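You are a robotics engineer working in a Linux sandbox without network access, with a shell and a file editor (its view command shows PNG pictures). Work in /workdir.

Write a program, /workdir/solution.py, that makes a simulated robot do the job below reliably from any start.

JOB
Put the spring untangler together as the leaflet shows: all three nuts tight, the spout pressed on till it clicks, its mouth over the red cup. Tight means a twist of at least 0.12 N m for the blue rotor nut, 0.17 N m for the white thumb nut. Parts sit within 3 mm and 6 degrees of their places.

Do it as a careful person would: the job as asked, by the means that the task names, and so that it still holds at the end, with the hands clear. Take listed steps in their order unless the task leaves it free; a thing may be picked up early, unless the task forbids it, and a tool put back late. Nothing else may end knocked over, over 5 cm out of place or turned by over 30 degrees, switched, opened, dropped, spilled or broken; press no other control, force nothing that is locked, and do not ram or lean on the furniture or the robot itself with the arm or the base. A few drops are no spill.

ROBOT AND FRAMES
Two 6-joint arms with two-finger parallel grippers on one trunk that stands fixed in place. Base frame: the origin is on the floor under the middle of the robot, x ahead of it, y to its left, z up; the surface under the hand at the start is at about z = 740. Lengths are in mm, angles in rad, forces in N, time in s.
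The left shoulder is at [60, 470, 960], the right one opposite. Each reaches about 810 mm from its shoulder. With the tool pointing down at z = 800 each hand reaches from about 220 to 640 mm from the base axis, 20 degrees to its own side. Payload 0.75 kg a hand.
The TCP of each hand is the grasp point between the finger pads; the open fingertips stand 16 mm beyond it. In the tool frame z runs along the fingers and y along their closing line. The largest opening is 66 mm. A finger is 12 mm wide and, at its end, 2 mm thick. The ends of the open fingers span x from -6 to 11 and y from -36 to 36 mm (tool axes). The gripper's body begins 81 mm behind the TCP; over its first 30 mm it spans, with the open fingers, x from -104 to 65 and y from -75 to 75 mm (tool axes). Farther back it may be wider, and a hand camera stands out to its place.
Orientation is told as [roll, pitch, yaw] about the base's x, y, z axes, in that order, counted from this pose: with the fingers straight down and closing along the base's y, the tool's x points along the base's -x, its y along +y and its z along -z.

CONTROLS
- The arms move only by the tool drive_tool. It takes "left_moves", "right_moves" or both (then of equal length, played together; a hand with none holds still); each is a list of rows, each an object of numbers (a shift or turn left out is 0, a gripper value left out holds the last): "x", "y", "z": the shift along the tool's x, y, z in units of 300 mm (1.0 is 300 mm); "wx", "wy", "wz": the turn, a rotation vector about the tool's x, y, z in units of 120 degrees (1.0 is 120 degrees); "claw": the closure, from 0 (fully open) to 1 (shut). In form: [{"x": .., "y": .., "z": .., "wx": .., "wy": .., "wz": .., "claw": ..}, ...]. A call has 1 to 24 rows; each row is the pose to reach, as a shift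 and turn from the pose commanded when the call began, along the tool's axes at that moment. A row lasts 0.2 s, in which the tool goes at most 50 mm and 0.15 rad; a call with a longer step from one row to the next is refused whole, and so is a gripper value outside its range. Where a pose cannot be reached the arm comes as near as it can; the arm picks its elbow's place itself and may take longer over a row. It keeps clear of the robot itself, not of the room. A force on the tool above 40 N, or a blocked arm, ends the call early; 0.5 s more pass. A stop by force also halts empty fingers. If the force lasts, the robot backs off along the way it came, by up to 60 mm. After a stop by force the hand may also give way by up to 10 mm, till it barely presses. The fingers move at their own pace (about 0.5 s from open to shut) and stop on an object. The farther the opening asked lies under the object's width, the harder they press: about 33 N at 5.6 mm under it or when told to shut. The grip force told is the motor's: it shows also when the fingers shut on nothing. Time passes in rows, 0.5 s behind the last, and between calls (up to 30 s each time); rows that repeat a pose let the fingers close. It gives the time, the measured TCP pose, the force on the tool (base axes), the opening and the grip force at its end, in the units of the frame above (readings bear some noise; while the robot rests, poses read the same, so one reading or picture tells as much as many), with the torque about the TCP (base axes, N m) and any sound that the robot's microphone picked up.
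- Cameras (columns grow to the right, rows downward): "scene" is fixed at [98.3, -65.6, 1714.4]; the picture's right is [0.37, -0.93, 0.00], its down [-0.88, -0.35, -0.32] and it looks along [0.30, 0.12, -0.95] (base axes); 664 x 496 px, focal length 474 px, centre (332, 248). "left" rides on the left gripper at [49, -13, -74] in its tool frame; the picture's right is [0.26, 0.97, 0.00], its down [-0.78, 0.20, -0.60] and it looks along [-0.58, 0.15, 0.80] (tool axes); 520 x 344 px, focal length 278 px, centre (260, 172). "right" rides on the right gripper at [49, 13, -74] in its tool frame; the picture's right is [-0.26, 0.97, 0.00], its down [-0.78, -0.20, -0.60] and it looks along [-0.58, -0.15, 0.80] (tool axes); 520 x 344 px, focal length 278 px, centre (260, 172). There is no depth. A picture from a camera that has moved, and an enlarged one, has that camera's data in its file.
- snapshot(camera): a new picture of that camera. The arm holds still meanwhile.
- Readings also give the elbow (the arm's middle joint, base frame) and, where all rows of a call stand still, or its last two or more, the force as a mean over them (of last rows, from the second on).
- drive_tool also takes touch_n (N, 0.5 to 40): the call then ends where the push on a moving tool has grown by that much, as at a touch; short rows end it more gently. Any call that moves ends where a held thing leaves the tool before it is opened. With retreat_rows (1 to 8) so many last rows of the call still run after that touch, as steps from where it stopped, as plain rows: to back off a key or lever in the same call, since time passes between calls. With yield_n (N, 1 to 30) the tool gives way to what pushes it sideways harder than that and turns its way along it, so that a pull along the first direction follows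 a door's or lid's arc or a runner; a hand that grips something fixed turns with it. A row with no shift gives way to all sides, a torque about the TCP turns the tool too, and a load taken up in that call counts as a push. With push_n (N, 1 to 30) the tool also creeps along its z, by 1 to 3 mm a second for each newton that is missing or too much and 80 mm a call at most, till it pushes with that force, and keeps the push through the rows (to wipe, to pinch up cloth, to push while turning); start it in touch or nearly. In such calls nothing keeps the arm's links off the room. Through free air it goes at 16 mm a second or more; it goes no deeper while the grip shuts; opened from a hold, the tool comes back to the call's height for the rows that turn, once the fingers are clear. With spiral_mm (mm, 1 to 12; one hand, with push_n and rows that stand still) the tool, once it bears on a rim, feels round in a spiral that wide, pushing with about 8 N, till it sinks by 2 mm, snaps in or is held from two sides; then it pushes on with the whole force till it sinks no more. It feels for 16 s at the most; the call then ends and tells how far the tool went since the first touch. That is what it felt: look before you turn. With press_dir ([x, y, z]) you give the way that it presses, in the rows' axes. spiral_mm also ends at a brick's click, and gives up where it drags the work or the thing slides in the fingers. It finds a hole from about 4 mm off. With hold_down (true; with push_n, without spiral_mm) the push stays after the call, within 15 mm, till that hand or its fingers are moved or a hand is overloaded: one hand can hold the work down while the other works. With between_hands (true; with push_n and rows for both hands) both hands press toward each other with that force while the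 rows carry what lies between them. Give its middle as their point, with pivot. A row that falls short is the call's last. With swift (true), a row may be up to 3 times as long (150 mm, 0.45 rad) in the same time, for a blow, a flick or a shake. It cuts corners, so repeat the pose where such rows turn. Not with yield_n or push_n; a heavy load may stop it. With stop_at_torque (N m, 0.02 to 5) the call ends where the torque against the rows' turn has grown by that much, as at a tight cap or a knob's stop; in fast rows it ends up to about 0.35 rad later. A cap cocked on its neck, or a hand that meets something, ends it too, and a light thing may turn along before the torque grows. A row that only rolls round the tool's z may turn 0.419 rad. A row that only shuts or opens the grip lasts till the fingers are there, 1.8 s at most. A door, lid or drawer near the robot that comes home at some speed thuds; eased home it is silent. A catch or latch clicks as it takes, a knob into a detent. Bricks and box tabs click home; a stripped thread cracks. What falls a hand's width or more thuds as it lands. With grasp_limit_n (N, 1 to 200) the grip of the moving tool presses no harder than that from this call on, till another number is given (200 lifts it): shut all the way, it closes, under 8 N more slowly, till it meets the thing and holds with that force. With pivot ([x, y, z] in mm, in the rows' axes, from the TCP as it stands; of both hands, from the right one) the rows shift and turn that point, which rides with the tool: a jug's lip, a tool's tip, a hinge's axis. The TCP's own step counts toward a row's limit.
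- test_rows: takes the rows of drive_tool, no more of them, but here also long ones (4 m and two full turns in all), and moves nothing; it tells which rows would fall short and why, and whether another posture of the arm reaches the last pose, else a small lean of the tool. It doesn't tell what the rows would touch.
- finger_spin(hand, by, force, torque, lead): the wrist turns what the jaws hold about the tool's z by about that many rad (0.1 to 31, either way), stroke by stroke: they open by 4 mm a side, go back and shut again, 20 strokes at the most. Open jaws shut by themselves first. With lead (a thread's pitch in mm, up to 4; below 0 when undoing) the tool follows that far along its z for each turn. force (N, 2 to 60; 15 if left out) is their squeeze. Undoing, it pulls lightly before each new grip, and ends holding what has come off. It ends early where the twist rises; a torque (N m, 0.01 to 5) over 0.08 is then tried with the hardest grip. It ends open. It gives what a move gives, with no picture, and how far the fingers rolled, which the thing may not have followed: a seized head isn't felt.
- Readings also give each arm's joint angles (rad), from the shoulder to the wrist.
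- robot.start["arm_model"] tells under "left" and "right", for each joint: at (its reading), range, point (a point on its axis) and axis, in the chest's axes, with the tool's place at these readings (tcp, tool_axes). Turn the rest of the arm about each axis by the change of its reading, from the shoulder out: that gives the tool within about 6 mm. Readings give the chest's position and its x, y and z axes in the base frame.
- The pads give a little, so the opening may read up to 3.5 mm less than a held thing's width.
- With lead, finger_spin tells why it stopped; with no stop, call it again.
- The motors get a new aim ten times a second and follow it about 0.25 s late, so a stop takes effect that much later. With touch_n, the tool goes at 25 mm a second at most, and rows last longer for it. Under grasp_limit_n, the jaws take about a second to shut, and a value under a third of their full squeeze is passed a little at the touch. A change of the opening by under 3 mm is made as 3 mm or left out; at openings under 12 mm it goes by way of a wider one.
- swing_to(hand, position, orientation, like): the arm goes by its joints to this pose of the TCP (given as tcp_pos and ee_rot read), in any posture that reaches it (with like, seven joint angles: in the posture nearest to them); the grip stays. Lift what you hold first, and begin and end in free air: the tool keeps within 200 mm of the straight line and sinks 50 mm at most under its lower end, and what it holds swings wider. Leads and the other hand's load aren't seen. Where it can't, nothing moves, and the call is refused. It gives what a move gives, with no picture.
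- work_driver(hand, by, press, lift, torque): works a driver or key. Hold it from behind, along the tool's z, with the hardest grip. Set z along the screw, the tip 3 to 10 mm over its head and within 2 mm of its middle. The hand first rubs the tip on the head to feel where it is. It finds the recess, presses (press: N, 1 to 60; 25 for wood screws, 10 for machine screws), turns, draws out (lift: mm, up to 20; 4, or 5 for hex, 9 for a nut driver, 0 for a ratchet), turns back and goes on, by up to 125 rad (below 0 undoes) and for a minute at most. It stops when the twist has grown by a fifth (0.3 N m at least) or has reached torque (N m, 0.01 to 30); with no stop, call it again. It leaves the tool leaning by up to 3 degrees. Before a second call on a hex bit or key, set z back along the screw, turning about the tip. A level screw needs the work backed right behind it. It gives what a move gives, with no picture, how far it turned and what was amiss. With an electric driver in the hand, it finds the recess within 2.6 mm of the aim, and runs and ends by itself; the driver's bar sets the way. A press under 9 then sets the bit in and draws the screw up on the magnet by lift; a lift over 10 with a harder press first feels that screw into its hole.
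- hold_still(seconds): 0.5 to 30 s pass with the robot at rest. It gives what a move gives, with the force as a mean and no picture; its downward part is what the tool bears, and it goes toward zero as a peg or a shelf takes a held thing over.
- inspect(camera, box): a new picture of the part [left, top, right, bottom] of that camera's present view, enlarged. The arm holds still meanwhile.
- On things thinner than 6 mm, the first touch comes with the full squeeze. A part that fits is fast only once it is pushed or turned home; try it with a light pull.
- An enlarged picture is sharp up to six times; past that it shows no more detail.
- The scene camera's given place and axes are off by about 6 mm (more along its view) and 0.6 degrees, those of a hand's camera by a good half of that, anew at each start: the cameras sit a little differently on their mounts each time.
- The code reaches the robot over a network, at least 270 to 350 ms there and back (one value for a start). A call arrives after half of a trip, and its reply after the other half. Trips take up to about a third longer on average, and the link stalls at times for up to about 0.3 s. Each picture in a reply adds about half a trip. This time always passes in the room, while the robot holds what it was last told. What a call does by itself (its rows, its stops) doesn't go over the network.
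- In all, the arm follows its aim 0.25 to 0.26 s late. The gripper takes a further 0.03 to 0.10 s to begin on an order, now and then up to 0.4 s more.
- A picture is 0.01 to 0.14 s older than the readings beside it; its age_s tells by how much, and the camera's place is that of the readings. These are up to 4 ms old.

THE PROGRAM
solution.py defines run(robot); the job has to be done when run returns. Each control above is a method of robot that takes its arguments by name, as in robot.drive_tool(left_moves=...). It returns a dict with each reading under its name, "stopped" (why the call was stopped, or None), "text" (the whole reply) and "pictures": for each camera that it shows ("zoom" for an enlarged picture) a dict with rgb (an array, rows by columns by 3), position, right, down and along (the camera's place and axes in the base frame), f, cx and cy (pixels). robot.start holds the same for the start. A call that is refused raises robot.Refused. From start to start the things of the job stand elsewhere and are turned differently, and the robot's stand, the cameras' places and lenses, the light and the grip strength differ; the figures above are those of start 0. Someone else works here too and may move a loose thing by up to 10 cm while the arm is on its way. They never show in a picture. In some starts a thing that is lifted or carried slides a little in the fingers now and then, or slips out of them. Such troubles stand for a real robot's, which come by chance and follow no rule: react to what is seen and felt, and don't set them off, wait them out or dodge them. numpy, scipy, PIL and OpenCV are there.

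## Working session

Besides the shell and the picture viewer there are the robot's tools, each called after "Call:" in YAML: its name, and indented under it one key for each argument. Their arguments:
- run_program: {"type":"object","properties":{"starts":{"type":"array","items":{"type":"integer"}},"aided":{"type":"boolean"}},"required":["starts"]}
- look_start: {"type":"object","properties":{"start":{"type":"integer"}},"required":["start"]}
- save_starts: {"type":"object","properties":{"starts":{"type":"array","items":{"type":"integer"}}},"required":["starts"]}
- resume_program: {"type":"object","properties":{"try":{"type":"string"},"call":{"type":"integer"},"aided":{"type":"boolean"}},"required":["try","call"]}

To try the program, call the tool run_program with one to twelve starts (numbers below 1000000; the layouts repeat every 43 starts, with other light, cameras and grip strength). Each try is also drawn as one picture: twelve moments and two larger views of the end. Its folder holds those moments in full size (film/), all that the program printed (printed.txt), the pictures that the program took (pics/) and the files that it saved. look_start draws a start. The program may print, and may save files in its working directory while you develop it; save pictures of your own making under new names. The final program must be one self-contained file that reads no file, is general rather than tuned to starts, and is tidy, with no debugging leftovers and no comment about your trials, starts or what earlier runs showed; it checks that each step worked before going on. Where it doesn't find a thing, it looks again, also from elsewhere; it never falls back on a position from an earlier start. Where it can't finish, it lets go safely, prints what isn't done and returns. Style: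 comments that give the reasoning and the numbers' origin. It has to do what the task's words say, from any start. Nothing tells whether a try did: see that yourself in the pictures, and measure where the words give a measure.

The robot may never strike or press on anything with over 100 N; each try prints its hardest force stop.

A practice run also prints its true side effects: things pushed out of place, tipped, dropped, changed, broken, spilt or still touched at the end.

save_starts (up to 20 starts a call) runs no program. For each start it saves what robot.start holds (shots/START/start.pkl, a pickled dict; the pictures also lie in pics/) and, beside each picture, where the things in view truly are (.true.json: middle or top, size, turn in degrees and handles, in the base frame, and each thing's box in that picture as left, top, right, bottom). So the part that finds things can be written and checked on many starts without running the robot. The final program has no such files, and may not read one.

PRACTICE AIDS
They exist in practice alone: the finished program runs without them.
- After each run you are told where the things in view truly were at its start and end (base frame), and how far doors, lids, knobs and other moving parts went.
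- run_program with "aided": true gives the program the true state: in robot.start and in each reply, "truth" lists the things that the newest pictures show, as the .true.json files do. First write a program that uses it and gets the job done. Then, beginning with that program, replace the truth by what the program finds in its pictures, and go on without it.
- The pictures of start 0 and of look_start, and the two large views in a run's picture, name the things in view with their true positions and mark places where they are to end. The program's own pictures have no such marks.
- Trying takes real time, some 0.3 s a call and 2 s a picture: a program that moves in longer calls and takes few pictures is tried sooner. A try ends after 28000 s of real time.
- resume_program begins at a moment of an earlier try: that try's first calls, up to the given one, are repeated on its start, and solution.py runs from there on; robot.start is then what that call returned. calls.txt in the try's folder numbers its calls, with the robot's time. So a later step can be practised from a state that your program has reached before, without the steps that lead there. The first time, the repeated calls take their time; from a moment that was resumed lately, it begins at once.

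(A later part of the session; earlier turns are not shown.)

```bash
cd /workdir && cat src/10_geom.py src/20_shapes.py src/25_parts.py
```

```text
"""Puts the spring untangler together with two soft, inexact arms.

Order, from the leaflet: base, rotor, blue nut, drum, lid, two white nuts, cup, spout, funnel.

The arms' readings are off by degrees and their joints stick, so every part has a measured edge
model that is fitted to the pictures: on the table to grasp it, in the fingers to know how it is
held, and on the base to know where the hand truly is. Lengths are in mm, angles in rad, and a
pose is a 4 x 4 matrix.
"""
from functools import lru_cache
from itertools import product

import cv2
import numpy as np
from scipy import ndimage
from scipy.optimize import least_squares
from scipy.spatial import ConvexHull, cKDTree
from scipy.spatial.transform import Rotation

PI, DEG = np.pi, np.pi / 180
UP = np.array([0.0, 0.0, 1.0])
TABLE = 740.0
HANDS = ("left", "right")


class Trouble(Exception):
    """A step can't be carried out as things stand."""


# --------------------------------------------------------------------------------------- poses

def turn(vector):
    return Rotation.from_rotvec(vector).as_matrix()


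def turn_of(R):
    return Rotation.from_matrix(R[:3, :3]).as_rotvec()


def rx(a):
    c, s = np.cos(a), np.sin(a)
    return np.array([[1, 0, 0], [0, c, -s], [0, s, c]])


def ry(a):
    c, s = np.cos(a), np.sin(a)
    return np.array([[c, 0, s], [0, 1, 0], [-s, 0, c]])


def rz(a):
    c, s = np.cos(a), np.sin(a)
    return np.array([[c, -s, 0], [s, c, 0], [0, 0, 1]])


def pose(p=(0, 0, 0), R=None):
    T = np.eye(4)
    T[:3, 3] = p
    if R is not None:
        T[:3, :3] = R
    return T


def inv(T):
    return pose(-T[:3, :3].T @ T[:3, 3], T[:3, :3].T)


def apply(T, points):
    return np.asarray(points, float) @ T[:3, :3].T + T[:3, 3]


def nudge(x):
    """The pose of a six-vector: shift, then rotation vector."""
    return pose(x[:3], turn(x[3:]))


def gap(A, B):
    """The six-vector that leads from A to B, in A's axes."""
    D = inv(A) @ B
    return np.r_[D[:3, 3], turn_of(D)]


def adjoint(T):
    """Takes a six-vector in T's own axes to the axes that T is given in."""
    R, A = T[:3, :3], np.zeros((6, 6))
    A[:3, :3] = A[3:, 3:] = R
    A[:3, 3:] = np.cross(T[:3, 3], R.T).T
    return A


def spread(shift, degrees):
    """Covariance of a six-vector from its standard deviations."""
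    return np.diag(np.r_[np.ones(3) * shift, np.ones(3) * degrees * DEG] ** 2)


def flat(x, y, yaw=0.0, z=TABLE):
    return pose((x, y, z), rz(yaw))


def yaw_of(T):
    return np.arctan2(T[1, 0], T[0, 0])


def tilt_of(T):
    return np.arccos(np.clip(T[2, 2], -1, 1))


def wrap(a):
    return (a + PI) % (2 * PI) - PI


def norm(v):
    return float(np.linalg.norm(v))


def unit(v):
    return np.asarray(v, float) / norm(v)


def blend(A, B, t):
    x = gap(A, B)
    return A @ nudge(t * x)


# ---------------------------------------------------------------------------------- kinematics

# Link lengths and the upper arm's crank, from the joint points of robot.start["arm_model"].
UPPER_ARM, FOREARM, HAND, CRANK = 305.9, 300.0, 200.0, 0.1974
SHOULDER = {"left": np.array([60.0, 470.0, 960.0]), "right": np.array([60.0, -470.0, 960.0])}
MIRROR = {"left": -1, "right": 1}
JOINT_LOW = np.array([-3.05, -1.81, 0.22, -3.05, -1.83, -3.05])
JOINT_HIGH = np.array([3.05, 1.22, 3.10, 3.05, 2.19, 3.05])
DOWN = np.diag([-1.0, 1.0, -1.0])


def forward(hand, q):
    s = MIRROR[hand]
    waist = rz(s * q[0])
    fore = waist @ ry(q[1] + q[2])
    R = fore @ rz(s * q[3]) @ ry(q[4]) @ rz(s * q[5])
    upper = waist @ ry(q[1] + CRANK)
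    return pose(SHOULDER[hand] + UPPER_ARM * upper[:, 2] + FOREARM * fore[:, 2] + HAND * R[:, 2], R)


def backward(hand, T, like=None):
    """Joint angles with the elbow up, nearest to `like`; None where the arm is too short."""
    s = MIRROR[hand]
    w = T[:3, 3] - HAND * T[:3, 2] - SHOULDER[hand]
    d = norm(w)
    if not 100 < d < UPPER_ARM + FOREARM - 0.01:
        return None
    heading = np.arctan2(w[1], w[0])
    inner = np.arccos((UPPER_ARM ** 2 + d * d - FOREARM ** 2) / (2 * UPPER_ARM * d))
    q1 = np.arctan2(np.hypot(w[0], w[1]), w[2]) - inner - CRANK
    q2 = np.arccos((d * d - UPPER_ARM ** 2 - FOREARM ** 2) / (2 * UPPER_ARM * FOREARM)) + CRANK
    M = (rz(heading) @ ry(q1 + q2)).T @ T[:3, :3]
    q3, q4 = np.arctan2(M[1, 2], M[0, 2]), np.arccos(np.clip(M[2, 2], -1, 1))
    q5 = np.arctan2(M[2, 1], -M[2, 0])
    if abs(wrap(s * q3 - (0 if like is None else like[3]))) > PI / 2:
        q3, q4, q5 = wrap(q3 + PI), -q4, wrap(q5 + PI)
    q = np.array([s * heading, q1, q2, s * q3, q4, s * q5])
    if like is not None:
        q[5] = like[5] + wrap(q[5] - like[5])
    return q


def jacobian(hand, q):
    """Shift of the TCP and turn of the tool, in base axes, for each joint."""
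    s = MIRROR[hand]
    T, waist = forward(hand, q), rz(s * q[0])
    fore = waist @ ry(q[1] + q[2])
    elbow = SHOULDER[hand] + UPPER_ARM * (waist @ ry(q[1] + CRANK))[:, 2]
    wrist = T[:3, 3] - HAND * T[:3, 2]
    axes = np.array([s * UP, waist[:, 1], waist[:, 1], s * fore[:, 2],
                     (fore @ rz(s * q[3]))[:, 1], s * T[:3, 2]])
    points = np.array([SHOULDER[hand], SHOULDER[hand], elbow, wrist, wrist, wrist])
    return np.vstack([np.cross(axes, T[:3, 3] - points).T, axes.T])


def camera_mount(hand):
    """The hand camera's nominal pose in the tool frame, as the task gives it."""
    s = MIRROR[hand]
    axes = np.array([[-0.2567 * s, 0.9665, 0], [-0.7752, -0.2060 * s, -0.5972],
                     [-0.5772, -0.1532 * s, 0.8021]])
    return pose((48.9, 12.6 * s, -74.1), Rotation.from_matrix(axes.T).as_matrix())


# -------------------------------------------------------------------------------------- shapes

class Shape:
    """A rigid thing: the edges that a picture shows of it, coloured spots, and its solid."""

    def __init__(self):
        self.points, self.tangents = np.zeros((0, 3)), np.zeros((0, 3))
        self.spots, self.spot_normals, self.colours = np.zeros((0, 3)), np.zeros((0, 3)), []
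        self.limbs, self.pipes = [], []               # outlines that depend on the viewpoint
        self.cones, self.blocks, self.balls = [], [], []

    def edge(self, points, tangents):
        self.points = np.vstack([self.points, points])
        self.tangents = np.vstack([self.tangents, tangents])

    def circle(self, x, y, z, r, first=0.0, last=2 * PI, step=2.0):
        n = max(int(r * (last - first) / step), int(2.5 * (last - first)))
        a = first + (np.arange(n) + 0.5) / n * (last - first)
        self.edge(np.c_[x + r * np.cos(a), y + r * np.sin(a), z + 0 * a],
                  np.c_[-np.sin(a), np.cos(a), 0 * a])

    def line(self, a, b, step=2.5):
        a, b = np.array(a, float), np.array(b, float)
        n = max(2, int(norm(b - a) / step))
        t = (np.arange(n)[:, None] + 1) / (n + 1)
        self.edge(a + t * (b - a), np.tile(unit(b - a), (n, 1)))

    def cone(self, x, y, z0, z1, r0, r1=None, outline=True, solid=True):
        cone = (x, y, z0, z1, r0, r0 if r1 is None else r1)
        if outline:
            self.limbs.append(cone)
        if solid:
            self.cones.append(cone)

    def hull(self, corners):
        hull = ConvexHull(corners)
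        planes = np.unique(hull.equations.round(5), axis=0)
        self.blocks.append((planes[:, :3], -planes[:, 3], hull.points[hull.simplices]))

    def block(self, low, high):
        self.hull(list(product(*zip(low, high))))

    def paint(self, colour, spots, normals=UP):
        spots = np.array(spots, float)
        self.spots = np.vstack([self.spots, spots])
        self.spot_normals = np.vstack([self.spot_normals, np.broadcast_to(normals, spots.shape)])
        self.colours += [colour] * len(spots)

    def paint_ring(self, colour, x, y, z, r, n, facing=(0, 1)):
        """Spots on a circle; `facing` is their normal's outward and upward part."""
        a = (np.arange(n) + 0.5) * 2 * PI / n
        out = np.c_[np.cos(a), np.sin(a), 0 * a]
        self.paint(colour, [x, y, z] + r * out, facing[0] * out + facing[1] * UP)

    def edges(self, eye):
        """Edge points and their tangents as seen from `eye`, hidden ones included."""
        P, T = [self.points], [self.tangents]
        for x, y, z0, z1, r0, r1 in self.limbs:
            e = eye - [x, y, z0]
            cosine = (r0 + (r1 - r0) / (z1 - z0) * e[2]) / max(np.hypot(e[0], e[1]), 1e-6)
            if abs(cosine) > 0.95:
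                continue
            n = max(2, int(np.hypot(z1 - z0, r1 - r0) / 2.5))
            t = (np.arange(n)[:, None] + 1) / (n + 1)
            for side in (1, -1):
                a = np.arctan2(e[1], e[0]) + side * np.arccos(cosine)
                out = np.array([np.cos(a), np.sin(a), 0])
                low, high = [x, y, z0] + r0 * out, [x, y, z1] + r1 * out
                P.append(low + t * (high - low))
                T.append(np.tile(unit(high - low), (n, 1)))
        for middle, along, r in self.pipes:
            v = eye - middle
            v -= along * (v * along).sum(1, keepdims=True)
            d = np.maximum(np.linalg.norm(v, axis=1, keepdims=True), r)
            for side in (1, -1):
                P.append(middle + r / d * (r / d * v
                                           + side * np.sqrt(1 - (r / d) ** 2) * np.cross(along, v)))
                T.append(along)
        return np.vstack(P), np.vstack(T)

    def hides(self, P, eye, grow=-0.3):
        """Which of the points the solid, grown by `grow`, covers as seen from `eye`."""
        D = eye - P
        hidden = np.zeros(len(P), bool)
        for normals, limits, _ in self.blocks:
            room, rate = limits + grow - P @ normals.T, D @ normals.T
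            t = room / np.where(abs(rate) < 1e-9, 1e-9, rate)
            hidden |= (np.where(rate <= -1e-9, t, 0).max(1).clip(0)
                       < np.where(rate > -1e-9, t, 1).min(1).clip(None, 1))
        for centre, r in self.balls:
            t = (((centre - P) * D).sum(1) / (D * D).sum(1)).clip(0, 1)
            hidden |= np.linalg.norm(centre - P - t[:, None] * D, axis=1) < r + grow
        rise = np.where(abs(D[:, 2]) < 1e-9, 1e-9, D[:, 2])
        for x, y, z0, z1, r0, r1 in self.cones:
            a, b = (z0 - grow - P[:, 2]) / rise, (z1 + grow - P[:, 2]) / rise
            low, high = np.minimum(a, b).clip(0), np.maximum(a, b).clip(None, 1)
            slope = (r1 - r0) / (z1 - z0)
            r, dr, off = r0 + grow + slope * (P[:, 2] - z0), slope * rise, P[:, :2] - [x, y]
            A = (D[:, :2] ** 2).sum(1) - dr * dr
            B, C = (off * D[:, :2]).sum(1) - r * dr, (off * off).sum(1) - r * r
            nearest = np.clip(-B / np.maximum(A, 1e-9), low, np.maximum(low, high))
            hidden |= (low < high) & (np.min([A * t * t + 2 * B * t + C
                                              for t in (low, nearest, high)], axis=0) < 0)
        return hidden

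    def skin(self, step=3.0):
        """Points all over the solid's surface, for keeping clear of it."""
        out = []
        for x, y, z0, z1, r0, r1 in self.cones or self.limbs:
            rings = [(z0 + t * (z1 - z0), r0 + t * (r1 - r0))
                     for t in np.linspace(0, 1, int((z1 - z0) / step) + 2)]
            if self.cones:
                rings += [(z1, r) for r in np.arange(0, r1, step)]
            for z, r in rings:
                a = np.linspace(0, 2 * PI, int(2 * PI * r / step) + 4)
                out.append(np.c_[x + r * np.cos(a), y + r * np.sin(a), z + 0 * a])
        for a, b, c in (triangle for *_, triangles in self.blocks for triangle in triangles):
            for t in np.linspace(0, 1, int(max(norm(b - a), norm(c - a)) / step) + 2):
                out.append(np.linspace(a + t * (b - a), a + t * (c - a),
                                       int(t * norm(c - b) / step) + 2))
        ways = np.array([unit(v) for v in np.mgrid[-1:2, -1:2, -1:2].reshape(3, -1).T if v.any()])
        out = np.vstack(out + [centre + r * ways for centre, r in self.balls])
        return out[np.unique((out / (0.7 * step)).round(), axis=0, return_index=True)[1]]


# All sizes below were measured by fitting these same edges to close-ups from many sides. A part's
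# origin is the middle of its underside, and z points up as it sits in the finished untangler.
RING_TOP, DISC_TOP, COLLAR_TOP, SHAFT_TIP, ROD_TIP = 72.0, 76.2, 80.2, 109.6, 166.0
ROD_Y, DISH_X, DISH_FLOOR, DISH_TOP = 52.0, 92.0, 72.0, 78.0
ROTOR_HEIGHT, DRUM_HEIGHT, LID_THICK = 16.0, 70.0, 8.0
SOCKET_X, SOCKET_TOP, SPIGOT_X, SPIGOT_TOP = -18.0, 22.0, 24.0, 20.0
SPOUT_RISE, SPOUT_SPAN, SPOUT_COLLAR = 33.0, 67.0, 15.7
PLATE = np.array([(-58, -62), (126, -62), (126, 62), (-58, 62)], float)


def base_shape():
    """Origin on the table under the shaft; x points to the cup's dish."""
    s = Shape()
    for a, b in zip(PLATE, np.roll(PLATE, 1, 0)):
        s.line((*a, 10), (*b, 10), step=4)
    s.block((-58, -62, 0), (126, 62, 10))
    s.paint("grey", [(x, y, 10) for x in range(-48, 120, 24) for y in (-52, -26, 26, 52)])
    s.cone(0, 0, 10, 66, 41.9)                                                     # motor
    s.circle(0, 0, 11, 41.8, step=4)
    s.paint_ring("blue", 0, 0, 22, 41.7, 16, (1, 0))
    s.cone(0, 0, 66, RING_TOP, 47, outline=False)
    s.circle(0, 0, 66, 47, step=4)
    s.circle(0, 0, RING_TOP, 47, step=3)
    s.cone(0, 0, 70, DISC_TOP, 36, outline=False)
    s.circle(0, 0, DISC_TOP, 36, step=3)
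    s.paint_ring("grey", 0, 0, DISC_TOP, 26, 12)
    s.block((-10, -61, 65), (10, 61, 71.4))                                        # the rods' ears
    for side in (1, -1):
        corners = [(x, side * y, 71.4) for x, y in ((-10, 47), (-10, 61), (10, 61), (10, 47))]
        for a, b in zip(corners, corners[1:]):
            s.line(a, b)
        s.cone(0, side * ROD_Y, RING_TOP, ROD_TIP - 1, 2.8)
        s.circle(0, side * ROD_Y, ROD_TIP, 2)
    s.cone(0, 0, 75, COLLAR_TOP, 7, outline=False)                                 # shaft
    s.circle(0, 0, COLLAR_TOP, 7)
    s.cone(0, 0, COLLAR_TOP, 95.4, 3.9)
    s.cone(0, 0, 95.4, SHAFT_TIP - 1, 2.8)
    s.circle(0, 0, SHAFT_TIP, 2)
    s.cone(DISH_X, 0, 10, 66, 11.9)                                                # dish
    s.cone(DISH_X, 0, 66, DISH_TOP, 28.5)
    s.circle(DISH_X, 0, 66, 28.5, step=3)
    s.circle(DISH_X, 0, DISH_TOP + 0.4, 28.5, step=3)
    s.circle(DISH_X, 0, DISH_TOP - 0.4, 24.7, step=3)
    s.paint_ring("grey", DISH_X, 0, DISH_TOP, 14, 6)
    return s


def rotor_shape():
    s = Shape()
    s.cone(0, 0, 0, 4, 29, outline=False)
    s.circle(0, 0, 4, 29)
    s.cone(0, 0, 4, ROTOR_HEIGHT, 9)
    s.circle(0, 0, ROTOR_HEIGHT, 9, step=1)
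    s.circle(0, 0, ROTOR_HEIGHT, 4.15, step=1)
    s.block((-28, -1.5, 0), (28, 1.5, 14))
    s.block((-1.5, -28, 0), (1.5, 28, 14))
    for k in range(4):
        for side in (1.5, -1.5):
            s.line(rz(k * PI / 2) @ (10, side, 14), rz(k * PI / 2) @ (28, side, 14))
    s.paint_ring("orange", 0, 0, 4, 24, 16)
    s.paint_ring("orange", 0, 0, ROTOR_HEIGHT, 6.5, 6)
    return s


def nut_shape(colour, r, height, boss):
    s = Shape()
    s.cone(0, 0, 0, 5.6, boss, outline=False)
    s.cone(0, 0, 5.6, height, r)
    s.circle(0, 0, height, r, step=1)
    s.circle(0, 0, 5.6, r)
    s.circle(0, 0, height, 3.05, step=0.6)
    s.paint_ring(colour, 0, 0, height, r - 2.5, 12)
    s.paint_ring(colour, 0, 0, height, 5.5, 6)
    s.paint_ring(colour, 0, 0, 10, r, 10, (1, 0))
    s.paint("dark", [(0, 0, height)])
    return s


def drum_shape():
    s = Shape()
    s.cone(0, 0, 0, DRUM_HEIGHT, 40, solid=False)              # one sees through it
    for z, r in product((0, DRUM_HEIGHT), (37, 40)):
        s.circle(0, 0, z, r, step=2.5)
    for z in (15, 35, 55):
        s.paint_ring("glass", 0, 0, z, 40, 14, (1, 0))
    return s


def lid_shape():
    """The spigot for the spout lies toward +x, the funnel's socket toward -x."""
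    s, big, small = Shape(), 43.0, 9.1
    a = np.arcsin((big - small) / ROD_Y)
    for half in (0, PI):
        s.circle(0, 0, LID_THICK, big, half - a, half + a)
        s.circle(0, ROD_Y * np.cos(half), LID_THICK, small, half + a, half + PI - a)
        s.circle(0, ROD_Y * np.cos(half), LID_THICK, 3.85, step=0.8)
        for side in (1, -1):
            s.line(rz(half) @ (side * big * np.cos(a), big * np.sin(a), LID_THICK),
                   rz(half) @ (side * small * np.cos(a), ROD_Y + small * np.sin(a), LID_THICK))
    for t in np.linspace(-1, 1, 17):
        s.cone(0, t * ROD_Y, 0, LID_THICK, big - (big - small) * abs(t), outline=False)
    s.cone(SOCKET_X, 0, LID_THICK, SOCKET_TOP, 12.4, outline=False)
    s.circle(SOCKET_X, 0, SOCKET_TOP, 12.4)
    s.circle(SOCKET_X, 0, SOCKET_TOP, 9.35)
    s.cone(SPIGOT_X, 0, LID_THICK, SPIGOT_TOP - 1, 7.9)
    s.circle(SPIGOT_X, 0, SPIGOT_TOP, 7.0, step=1)
    s.circle(SPIGOT_X, 0, SPIGOT_TOP, 4.75, step=1)
    s.paint("dark", [(x * k, y, LID_THICK) for k in (1, -1) for x, y in
                     ((3, 0), (36, 12), (36, -12), (24, 28), (24, -28), (8, 24), (8, -24),
                      (10, 44), (10, -44))])
    s.paint_ring("grey", SPIGOT_X, 0, SPIGOT_TOP, 6.2, 6)
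    return s


def cup_shape():
    s = Shape()
    s.cone(0, 0, 0, 48, 24)
    s.circle(0, 0, 48, 24, step=1.5)
    s.circle(0, 0, 48, 21.8, step=1.5)
    s.circle(0, 0, 0, 24)
    s.paint_ring("red", 0, 0, 48, 19, 12)
    for z in (8, 36):
        s.paint_ring("red", 0, 0, z, 24, 12, (1, 0))
    return s


def funnel_shape():
    s = Shape()
    s.cone(0, 0, 0, 13, 8)
    s.cone(0, 0, 13, 42, 9, 28)
    s.cone(0, 0, 42, 52, 28)
    s.circle(0, 0, 52, 28, step=1.5)
    s.circle(0, 0, 52, 25.8, step=1.5)
    s.circle(0, 0, 42, 28)
    s.paint_ring("yellow", 0, 0, 52, 23, 14)
    s.paint_ring("yellow", 0, 0, 52, 12, 6)
    for z, r in ((6, 8), (20, 13.6), (34, 22.8), (46, 28)):
        s.paint_ring("yellow", 0, 0, z, r, 10, (1, 0))
    return s


def spout_shape():
    """Origin in the mouth of the collar that goes on the lid; x points to the outlet."""
    s, r, inner, outer, mouth = Shape(), 7.9, 10.0, 16.0, -8.0
    path = [((0, 0, z), UP) for z in np.linspace(SPOUT_COLLAR + 1.5, SPOUT_RISE - inner, 3)]
    path += [((inner * (1 - np.cos(a)), 0, SPOUT_RISE - inner * (1 - np.sin(a))),
              (np.sin(a), 0, np.cos(a))) for a in np.linspace(0, PI / 2, 9)[1:-1]]
    path += [((x, 0, SPOUT_RISE), (1, 0, 0)) for x in np.linspace(inner, SPOUT_SPAN - outer, 18)]
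    path += [((SPOUT_SPAN - outer * (1 - np.sin(a)), 0, SPOUT_RISE - outer * (1 - np.cos(a))),
              (np.cos(a), 0, -np.sin(a))) for a in np.linspace(0, PI / 2, 11)[1:-1]]
    middle, along = (np.array(v, float) for v in zip(*path))
    s.pipes.append((middle, along, r))
    s.balls += [(centre, r - 0.2) for centre in middle]
    s.cone(0, 0, 0, SPOUT_COLLAR, 11)
    s.cone(SPOUT_SPAN, 0, mouth, SPOUT_RISE - outer, r)
    s.circle(0, 0, 0, 11, step=1.5)
    s.circle(0, 0, SPOUT_COLLAR, 11, step=1.5)
    s.circle(SPOUT_SPAN, 0, mouth, r, step=1.5)
    inside = [*middle[::2], *[(SPOUT_SPAN, 0, z) for z in (-3, 2, 7, 12)],
              *[(x, 0, z) for x in (-6, 0, 6) for z in (4, 11)]]
    s.paint("white", inside, (0, 0, 0))                       # no normal: seen from any side
    return s


def board_shape():
    """The wooden peg board: no part of the job, but parts may lie on or against it."""
    s, corners = Shape(), np.array([(-49, -62), (49, -62), (49, 62), (-49, 62)])
    for a, b in zip(corners, np.roll(corners, 1, 0)):
        s.line((*a, 12), (*b, 12), step=4)
    s.block((-49, -62, 0), (49, 62, 12))
    for x, y, low, top, r in ((-10, 28, 12, 25.5, 4), (-33.5, -40, 12, 26, 12),
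                              (-33.5, -40, 26, 38, 7.5), (33.5, -40, 12, 18, 10.5)):
        s.cone(x, y, low, top, r)
        s.circle(x, y, top, r, step=1.5)
    s.paint("wood", [(x, y, 12) for x in range(-40, 41, 20) for y in range(-52, 53, 26)])
    return s


SHAPES = {"base": base_shape(), "board": board_shape(), "rotor": rotor_shape(),
          "drum": drum_shape(), "lid": lid_shape(), "cup": cup_shape(), "funnel": funnel_shape(),
          "spout": spout_shape(), "blue nut": nut_shape("blue", 11.5, 14, 7.2),
          "white nut": nut_shape("white", 12.2, 15, 7.6)}


@lru_cache(maxsize=None)
def skin(name):
    if name == "drum":                                # its edge model has no solid
        return np.vstack([SHAPES[name].skin(2.5) * (k, k, 1) for k in (1, 37 / 40)])
    return SHAPES[name].skin(2.5)


FINGER_TIP, PAD_X, WIDEST = 16.0, 3.4, 66.0


@lru_cache(maxsize=None)
def fingers_shape(opening):
    """Both fingers in the tool frame: wedges whose middle lies PAD_X off the wrist's axis."""
    s = Shape()
    for side in (1, -1):
        def corner(back, across, outer):
            half, y = ((5.0 + 0.21 * back, min(1.8 + 0.43 * back, 26)) if outer
                       else (4.6 + 0.35 * back, 0.095 * back))
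            return PAD_X + across * min(half, 28), side * (opening / 2 + y), FINGER_TIP - back
        s.hull([corner(*c) for c in product((0, 56, 67, 92), (1, -1), (0, 1))])
        s.line(corner(0.1, 1, 0), corner(0.4, -1, 0), step=1.5)
        s.line(corner(1, 1, 1), corner(33, 1, 1), step=1.5)
        s.line(corner(1, -1, 0), corner(30, -1, 0), step=1.5)
    return s


def hand_shape():
    """The gripper behind the fingers: rail, camera, the block opposite it, and the wrist."""
    s = Shape()
    s.block((-25, -76, -112), (28, 76, -76))
    s.block((25, -28, -105), (66, 28, -67))
    s.block((-114, -28, -150), (-25, 28, -100))
    s.block((-40, -42, -240), (40, 42, -112))
    return s


# ------------------------------------------------------------------------------ parts and holds

class Hold:
    """A way to grip a part: the tool's pose in the part's frame, and the width between the pads."""

    def __init__(self, contact, closing, approach, width, beyond=6.0, pad=PAD_X, fits=True, cost=0.0):
        R = np.array([np.cross(closing, approach), closing, approach]).T
        self.G = pose(contact - R @ (pad, 0, FINGER_TIP - beyond), R)
        self.width, self.fits, self.cost = width, fits, cost          # fits: good for assembling
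        self.opening = min(width + 13, WIDEST)


def fan(contact, closing, approach, width, leans, both=False, **details):
    """Holds that lean about the closing line, so that the pads stay flat on the part."""
    closings = [np.array(closing, float)] + both * [-np.array(closing, float)]
    return [Hold(np.array(contact, float), c, turn(np.multiply(closing, lean * DEG)) @ approach,
                 width, **details) for c in closings for lean in leans]


def make_holds():
    x, y, down = np.eye(3)[0], np.eye(3)[1], -UP
    upright = (0, 15, -15, 30, -30, 42, -42, 52, -52)
    fallen = (70, -70, 90, -90, 110, -110, 135, -135, 160, -160, 180)
    holds = {
        "rotor": fan((20, 0, 11.5), y, down, 3, upright[:7], beyond=5),
        "drum": fan((0, 38.5, 62), y, down, 3, upright, True, beyond=7),
        "lid": [h for a in np.arange(12) * PI / 6
                for h in fan((SOCKET_X, 0, 17), rz(a) @ y, down, 24.8, upright[:7], beyond=5.5)],
        "cup": fan((0, 0, 36), y, down, 48, upright),
        "funnel": fan((0, 0, 47), y, down, 56, upright),
        "spout": fan((3, 0, 23.5), y, down, 15.8, (0, 12, -12), True),
        "base": [h for a in np.arange(24) * PI / 12
                 for h in fan((DISH_X, 0, 72), rz(a) @ y, down, 57, upright)]}
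    for side in (1, -1):
        holds["base"] += fan((0, side * 56, 69), side * x, down, 20, (-22, -32, -42), True, cost=1)
        for along in (30, 38, 46):
            holds["spout"] += fan((along, 0, SPOUT_RISE), UP, side * y, 15.8, upright, True,
                                  beyond=4.5, fits=False)
    for name, width in (("blue nut", 23), ("white nut", 24.4)):
        # To be spun, a nut has to sit on the wrist's axis.
        holds[name] = fan((0, 0, 10), y, down, width, (0,), pad=0)
        holds[name] += fan((0, 0, 10), y, down, width, upright[1:] + fallen, fits=False)
    return holds


HOLDS = make_holds()
ROUND = [pose(R=rz(a)) for a in np.arange(24) * PI / 12]
# Turns about its own axis that leave a part looking the same.
SAME = {"rotor": ROUND[::6], "lid": ROUND[:1], "spout": ROUND[:1], "base": ROUND[:1]}


class Part:
    """`place` is its pose on the base, `entry` how far above that it meets what it goes on."""

    def __init__(self, name, place=(0, 0, 0), entry=0.0):
        self.name, self.shape = name, SHAPES[name]
        self.place, self.entry = pose(place), entry
        self.T, self.fitted = None, False             # T: where it lies; None while not known
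        self.hold = None                              # the last one it was taken with
        self.same = SAME.get(name, ROUND)
        self.turns = ROUND if name == "rotor" else self.same          # that it may be fitted with


def make_parts():
    """In the leaflet's order."""
    hub, lid = COLLAR_TOP + ROTOR_HEIGHT, RING_TOP + DRUM_HEIGHT
    top = lid + LID_THICK
    return [Part("rotor", (0, 0, COLLAR_TOP), SHAFT_TIP - COLLAR_TOP),
            Part("blue nut", (0, 0, hub), SHAFT_TIP - hub),
            Part("drum", (0, 0, RING_TOP), DISC_TOP - RING_TOP),
            Part("lid", (0, 0, lid), ROD_TIP - lid),
            Part("white nut", (0, ROD_Y, top), ROD_TIP - top),
            Part("white nut", (0, -ROD_Y, top), ROD_TIP - top),
            Part("cup", (DISH_X, 0, DISH_FLOOR), DISH_TOP - DISH_FLOOR),
            Part("spout", (SPIGOT_X, 0, top), SPIGOT_TOP - LID_THICK),
            Part("funnel", (SOCKET_X, 0, top), SOCKET_TOP - LID_THICK)]


# Thin plastic is held gently, in N.
GRIP_LIMIT = {"cup": 12, "funnel": 12}


def laid(name, R):
    """The pose in which a thing in this attitude touches the table, centred on the origin."""
    points = skin(name) @ R[:3, :3].T
    low, high = points.min(0), points.max(0)
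    return pose(-np.r_[(low + high)[:2] / 2, low[2]], R[:3, :3])


def make_rests():
    """The attitudes in which each thing can lie on the table, the usual one first."""
    side, over = ry(PI / 2), rx(PI)
    # On its side the funnel rests on its band and the tip of its stem, the spout on its collar.
    rests = {"blue nut": [side, over], "white nut": [side, over], "cup": [side, over],
             "rotor": [over], "lid": [over], "drum": [side], "base": [], "board": [],
             "funnel": [ry(np.arctan2(42, 20)), over]}
    rests = {name: [np.eye(3)] + more for name, more in rests.items()}
    rests["spout"] = [ry(2.5 * DEG) @ rx(side * 90 * DEG) for side in (1, -1)]
    return {name: [laid(name, R) for R in rests[name]] for name in rests}


RESTS = make_rests()


def levelled(name, T):
    """T set exactly to a resting attitude, if it is within 4 degrees of one."""
    middle = skin(name).mean(0)
    for rest in RESTS[name] if name != "spout" else []:
        up = T[:3, :3] @ rest[2, :3]
        if name not in SAME:                          # a round thing rests at any turn
            up = T[:3, :3] @ np.r_[unit(T[2, :2] + 1e-9) * norm(rest[2, :2]), rest[2, 2]]
        if up[2] > np.cos(4 * DEG):
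            R = turn(np.cross(up, UP)) @ T[:3, :3]
            return pose(apply(T, middle) - R @ middle, R)
    return T


def spinless(part, cov):
    """Takes the freedom to turn about its own axis from a round thing: no picture shows it."""
    if part.name in SAME:
        return cov
    keep = np.diag([1, 1, 1, 1, 1, 0.0])
    return keep @ cov @ keep + spread(0.01, 0.01)


def resting(part, T, shift):
    """Uncertainty of a thing that lies on the table and may be `shift` mm off."""
    middle = pose(apply(T, skin(part.name).mean(0)))
    tilt = 1 + shift if part.name == "spout" else 0.5
    height = 0.5 + 0.5 * shift if part.name == "spout" else 0.8
    return spinless(part, seen_from(middle, T, (shift, shift, height), (tilt, tilt, 1.5 * shift)))


def convincing(name, found):
    return found.count >= 20 and found.edges > 0.45 and (found.paint > 0.45 or name == "drum")
```

```bash
cd /workdir && cat src/40_arm.py
```

```text
# ---------------------------------------------------------------------------------------- arms

# What is off about an arm: six joint zeros, the shoulder's pose and the camera's pose on the hand.
ERROR_SIZE = np.r_[np.array([0.7, 0.7, 0.7, 2, 2, 2]) * DEG, [2] * 3, [0.2 * DEG] * 3,
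                   [4] * 3, [0.3 * DEG] * 3]
# How far a joint stays behind its aim after a short step, and how widely it lands round that.
STICKING = np.array([0.0025, 0.016, 0.005, 0.002, 0.003, 0.003])
SCATTER = np.array([0.0016, 0.0035, 0.004, 0.0016, 0.0035, 0.0025])
JOINT_SETS = np.array(list(product((False, True), repeat=6))[1:])


def sag(q):
    """The shoulder and the elbow hang below their aim in proportion to the hand's lever."""
    fore = FOREARM * np.sin(q[1] + q[2]) + 90 * np.sin(q[1] + q[2] + q[4] * np.cos(q[3]))
    return np.array([0, 0.011 * (fore + UPPER_ARM * np.sin(q[1] + CRANK)), 0.008 * fore, 0, 0, 0]) / 300


class Arm:
    """One arm. Poses are true ones, by the calibration; `q` and `aim` are in the motors' terms."""

    def __init__(self, rig, hand):
        self.rig, self.hand = rig, hand
        self.errors = np.zeros(18)
        self.biases = [np.zeros(6)]                   # of the pose reading against the pictures'
        self.claw, self.holding = 0.0, None           # holding: (part, its pose in the tool frame)
        self.note(rig.robot.start)
        self.aim = self.q - sag(self.q)

    def note(self, reply):
        if self.hand + "_tcp_pos" not in reply:
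            return
        at, rot, angles, self.opening, force, torque = (
            reply[f"{self.hand}_{key}"] for key in
            ("tcp_pos", "ee_rot", "joint angles", "opening", "contact_force", "ft_torque"))
        self.force, self.torque = np.array(force), np.array(torque)
        self.read = pose(at, Rotation.from_euler("xyz", rot).as_matrix() @ DOWN)
        # The pose reading is finer than the joint readings, which only pick the branch.
        angles, bias = np.delete(angles, 2), np.mean(self.biases, axis=0)
        q = backward(self.hand, pose(at + bias[:3], turn(bias[3:]) @ self.read[:3, :3]), angles)
        self.q = angles if q is None or abs(q - angles).max() > 0.02 else q

    def joints_in(self, picture):
        return backward(self.hand, picture.told @ inv(camera_mount(self.hand)), self.q)

    def stand(self):
        at = pose(SHOULDER[self.hand])
        return at @ nudge(self.errors[6:12]) @ inv(at)

    def mount(self):
        return camera_mount(self.hand) @ nudge(self.errors[12:])

    def tool(self, q=None):
        return self.stand() @ forward(self.hand, (self.q if q is None else q) + self.errors[:6])

    def joints(self, T, like=None):
        """The joint readings at which the tool is truly at T, or None if that is out of range."""
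        q = backward(self.hand, inv(self.stand()) @ T, like)
        if q is None:
            return None
        q = q - self.errors[:6]
        return q if (q > JOINT_LOW + 0.04).all() and (q < JOINT_HIGH - 0.04).all() else None

    def play(self, aims, claw=None, **options):
        """Sends joint aims as rows, 24 to a call. Returns the last reply."""
        self.claw = self.claw if claw is None else float(claw)
        for first in range(0, len(aims), 24):
            chunk, origin = aims[first:first + 24], forward(self.hand, self.aim)
            rows = [gap(origin, forward(self.hand, q)) / ([300] * 3 + [120 * DEG] * 3) for q in chunk]
            rows = [dict(zip(("x", "y", "z", "wx", "wy", "wz"), row.tolist())) for row in rows]
            if claw is not None:
                rows = [dict(row, claw=self.claw) for row in rows]
            reply = self.rig.call("drive_tool", **{self.hand + "_moves": rows}, **options)
            self.aim = chunk[-1]
            if reply["stopped"]:
                self.forget_aim()
                break
        return reply

    def forget_aim(self):
        """After the robot has chosen an aim itself, all that is known is that it lies near."""
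        self.aim = self.q - sag(self.q)

    def relax(self):
        """Takes the aim back to where the arm is, so that it stops pushing."""
        self.play(list(np.linspace(self.aim, self.q - sag(self.q), 4)[1:]))

    def bound_aim(self):
        """In free air no joint rests farther from its aim than its friction allows."""
        rest, room = self.q - sag(self.q), STICKING + 2.5 * SCATTER
        self.aim = np.clip(self.aim, rest - room, rest + room)

    def follow(self, path, speed=35.0, **options):
        """Runs through joint postures at about `speed` mm a row, easing in and out."""
        path = np.array([self.q, *path])
        poses = [forward(self.hand, q) for q in path]
        steps = np.array([gap(a, b) for a, b in zip(poses, poses[1:])])
        rows = np.maximum(np.linalg.norm(steps[:, :3], axis=1) / speed,
                          np.linalg.norm(steps[:, 3:], axis=1) / min(0.11, speed / 250))
        rows = np.r_[0, np.cumsum(rows + 1e-6)]
        ease = np.minimum(np.arange(1, int(rows[-1]) + 4), 3.0)
        ease = np.cumsum(np.minimum(ease, ease[::-1]))
        path = np.array([np.interp(ease / ease[-1] * rows[-1], rows, joint) for joint in path.T]).T
        # Each joint's aim leads it by its friction, in the direction in which it is going.
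        aims, lead = [], self.aim - self.q + sag(self.q)
        for before, q in zip([self.q, *path], path):
            going = np.minimum(abs(q - before) / 0.002, 1)
            lead = lead + going * (0.8 * STICKING * np.sign(q - before) - lead)
            aims.append(q - sag(q) + lead)
        return self.play(aims, **options)

    def straight(self, A, B, like):
        """Joint postures that take the tool along a straight line; None if one is out of range."""
        x, path = gap(A, B), []
        for t in np.linspace(0, 1, int(max(norm(x[:3]) / 15, norm(x[3:]) / 0.1)) + 2)[1:]:
            like = self.joints(A @ nudge(t * x), like)
            if like is None:
                return None
            path.append(like)
        return path

    def slide(self, T, speed=15.0, **options):
        path = self.straight(self.tool(), T, self.q)
        if path is None:
            raise Trouble(f"the {self.hand} arm can't reach along that line")
        return self.follow(path, speed, **options)

    def home_in(self, T, point=(0, 0, 0), across=0.6, height=1.5, degrees=0.8, tries=25):
        """Trims until `point` of the tool is within these tolerances of where T has it.

        Every joint that moves lands at random within its SCATTER, so each try moves only the
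        set of joints that promises the least error, and the others stay stuck where they are.
        """
        scale = 1 / np.array([across, across, height] + [degrees * DEG] * 3)
        lead = np.outer((-1, 1), STICKING)
        for _ in range(tries):
            now = self.tool()
            miss = scale * np.r_[apply(T, point) - apply(now, point),
                                 turn_of(T[:3, :3] @ now[:3, :3].T)]
            if max(norm(miss[:2]), abs(miss[2]), norm(miss[3:])) < 1:
                return True
            J = jacobian(self.hand, self.q + self.errors[:6])
            J[:3] += np.cross(J[3:].T, now[:3, :3] @ point).T
            J *= scale[:, None]
            plans = []
            for moved in JOINT_SETS:
                step = np.zeros(6)
                step[moved] = np.linalg.lstsq(J[:, moved], miss, rcond=None)[0]
                plans.append((norm(miss - J @ step) ** 2 + 0.6 * norm(J * SCATTER * moved) ** 2,
                              step))
            step = min(plans, key=lambda plan: plan[0])[1]
            before, way, joints = self.q, (step > 0).astype(int), np.arange(6)
            aim = np.where(step != 0, before + step - sag(before) + lead[way, joints], self.aim)
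            count = int(abs(step).max() / 0.02) + 1
            if self.play(list(np.linspace(self.aim, aim, count + 1)[1:]))["stopped"]:
                return False
            short = np.where(step != 0, before + step - self.q, 0)
            lead[way, joints] += 0.6 * short
            lead = np.clip(lead, -STICKING - 5 * SCATTER, STICKING + 5 * SCATTER)
        return False

    def open_to(self, opening, **options):
        return self.play([self.aim] * 2, claw=np.clip(1 - opening / WIDEST, 0, 1), **options)

    def roll_to(self, angle, opening=None, aim=None, **options):
        """Turns the last joint alone, after the fingers and the other joints have had their time."""
        first = self.aim if aim is None else np.r_[aim[:5], self.aim[5]]
        aims = list(np.linspace(first, np.r_[first[:5], angle],
                                int(abs(angle - first[5]) / 0.4) + 2)[1:])
        if opening is None:
            return self.play(aims, **options)
        return self.play([first] * 3 + aims, claw=1 - opening / WIDEST, **options)

    def twist(self):
        """The torque in N m with which the wrist turns clockwise, looking along the fingers."""
        return -float(self.torque @ self.read[:3, 2])


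class Rig:
    """The robot with its cameras, and their calibration."""

    def __init__(self, robot):
        self.robot = robot
        self.arms = {hand: Arm(self, hand) for hand in HANDS}
        self.scene_error = np.zeros(6)
        self.greens, self.lenses = {}, {}
        for camera, data in robot.start["pictures"].items():
            self.lenses[camera] = self.develop(camera, data, wide=True)

    def call(self, name, **arguments):
        try:
            reply = getattr(self.robot, name)(**arguments)
        except self.robot.Refused as refusal:
            raise Trouble(f"{name} was refused: {refusal}") from None
        for arm in self.arms.values():
            arm.note(reply)
        return reply

    def develop(self, camera, data, wide):
        if wide:
            green, share = table_colour(data["rgb"])
            if share > self.greens.get(camera, (None, 0))[1]:
                self.greens[camera] = green, share
        # A camera that hasn't seen the table yet is taken to have no cast.
        green = self.greens.get(camera, (np.array([-0.24, -0.17, 4.5]), 0))[0]
        picture = Picture(data, green, camera)
        if camera in self.arms:
            arm = self.arms[camera]
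            picture.q, picture.opening = arm.joints_in(picture), round(arm.opening, 1)
            told = picture.told @ inv(camera_mount(camera))
            arm.biases.append(np.r_[told[:3, 3] - arm.read[:3, 3],
                                    turn_of(told[:3, :3] @ arm.read[:3, :3].T)])
        self.place(picture)
        return picture

    def place(self, picture):
        """Gives a picture its camera's calibrated pose."""
        if picture.camera in self.arms:
            arm = self.arms[picture.camera]
            picture.pose = arm.tool(picture.q) @ arm.mount()
            picture.blinds = [(fingers_shape(picture.opening), inv(arm.mount()))]
        else:
            picture.pose = picture.told @ nudge(self.scene_error)

    def snapshot(self, camera):
        return self.develop(camera, self.call("snapshot", camera=camera)["pictures"][camera], True)

    def close_up(self, camera, points, margin):
        """An enlarged picture of these points and `margin` mm round them; None if out of view."""
        lens = self.lenses[camera]
        arm = self.arms.get(camera)
        at = arm.tool() @ arm.mount() if arm else lens.told @ nudge(self.scene_error)
        seen = apply(inv(at), np.reshape(points, (-1, 3)))
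        uv = lens.pixels(seen[seen[:, 2] > 20])
        if not lens.inside(uv).any():
            return None
        room = margin * lens.f / np.median(seen[:, 2].clip(20))
        low, high = np.maximum(uv.min(0) - room, 0), np.minimum(uv.max(0) + room, lens.size)
        half = lens.size / 2 * np.clip(((high - low) / lens.size).max(), 1 / 6, 1)
        if half[0] > 0.45 * lens.size[0]:
            return self.snapshot(camera)
        middle = np.clip((low + high) / 2, half, lens.size - half)
        box = [int(v) for v in (*(middle - half), *(middle + half))]
        return self.develop(camera, self.call("inspect", camera=camera, box=box)["pictures"]["zoom"],
                            False)

    def calibrate(self, base_views, finger_views, base):
        """Fits the errors of both arms and of the scene camera, and the base's pose, to views of
        the base and of the fingers. A view is (picture, pose in its camera's frame, information).
        """
        size = np.r_[ERROR_SIZE, ERROR_SIZE, [5, 5, 8], [0.6 * DEG] * 3,
                     [30, 30, 0.5], np.array([0.15, 0.15, 10]) * DEG]
        # No view counts as better than the arm's own model is: 0.2 mm and 0.08 degrees.
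        roots = [np.linalg.cholesky(np.linalg.inv(np.linalg.inv(information + 1e-6 * np.eye(6))
                                                  + spread(0.2, 0.08))).T
                 for *_, information in base_views + finger_views]

        def misses(x):
            errors = x * size
            self.arms["left"].errors, self.arms["right"].errors = errors[:18], errors[18:36]
            self.scene_error, B = errors[36:42], base @ nudge(errors[42:])
            for picture, *_ in base_views:
                self.place(picture)
            gaps = [gap(picture.pose @ seen, B) for picture, seen, _ in base_views]
            gaps += [gap(self.arms[picture.camera].mount() @ seen, np.eye(4))
                     for picture, seen, _ in finger_views]
            gaps = np.array([root @ g for root, g in zip(roots, gaps)])
            return gaps, np.linalg.norm(gaps, axis=1, keepdims=True)

        x, trust = np.zeros(48), 1.0
        for _ in range(3):                            # a view that disagrees loses its say
            x = least_squares(lambda x: np.r_[(misses(x)[0] * trust).ravel(), x], x, method="lm",
                              ftol=1e-3).x
            trust = 1 / np.hypot(1, misses(x)[1] / 5)
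        return base @ nudge((x * size)[42:]), misses(x)[1].ravel()
```

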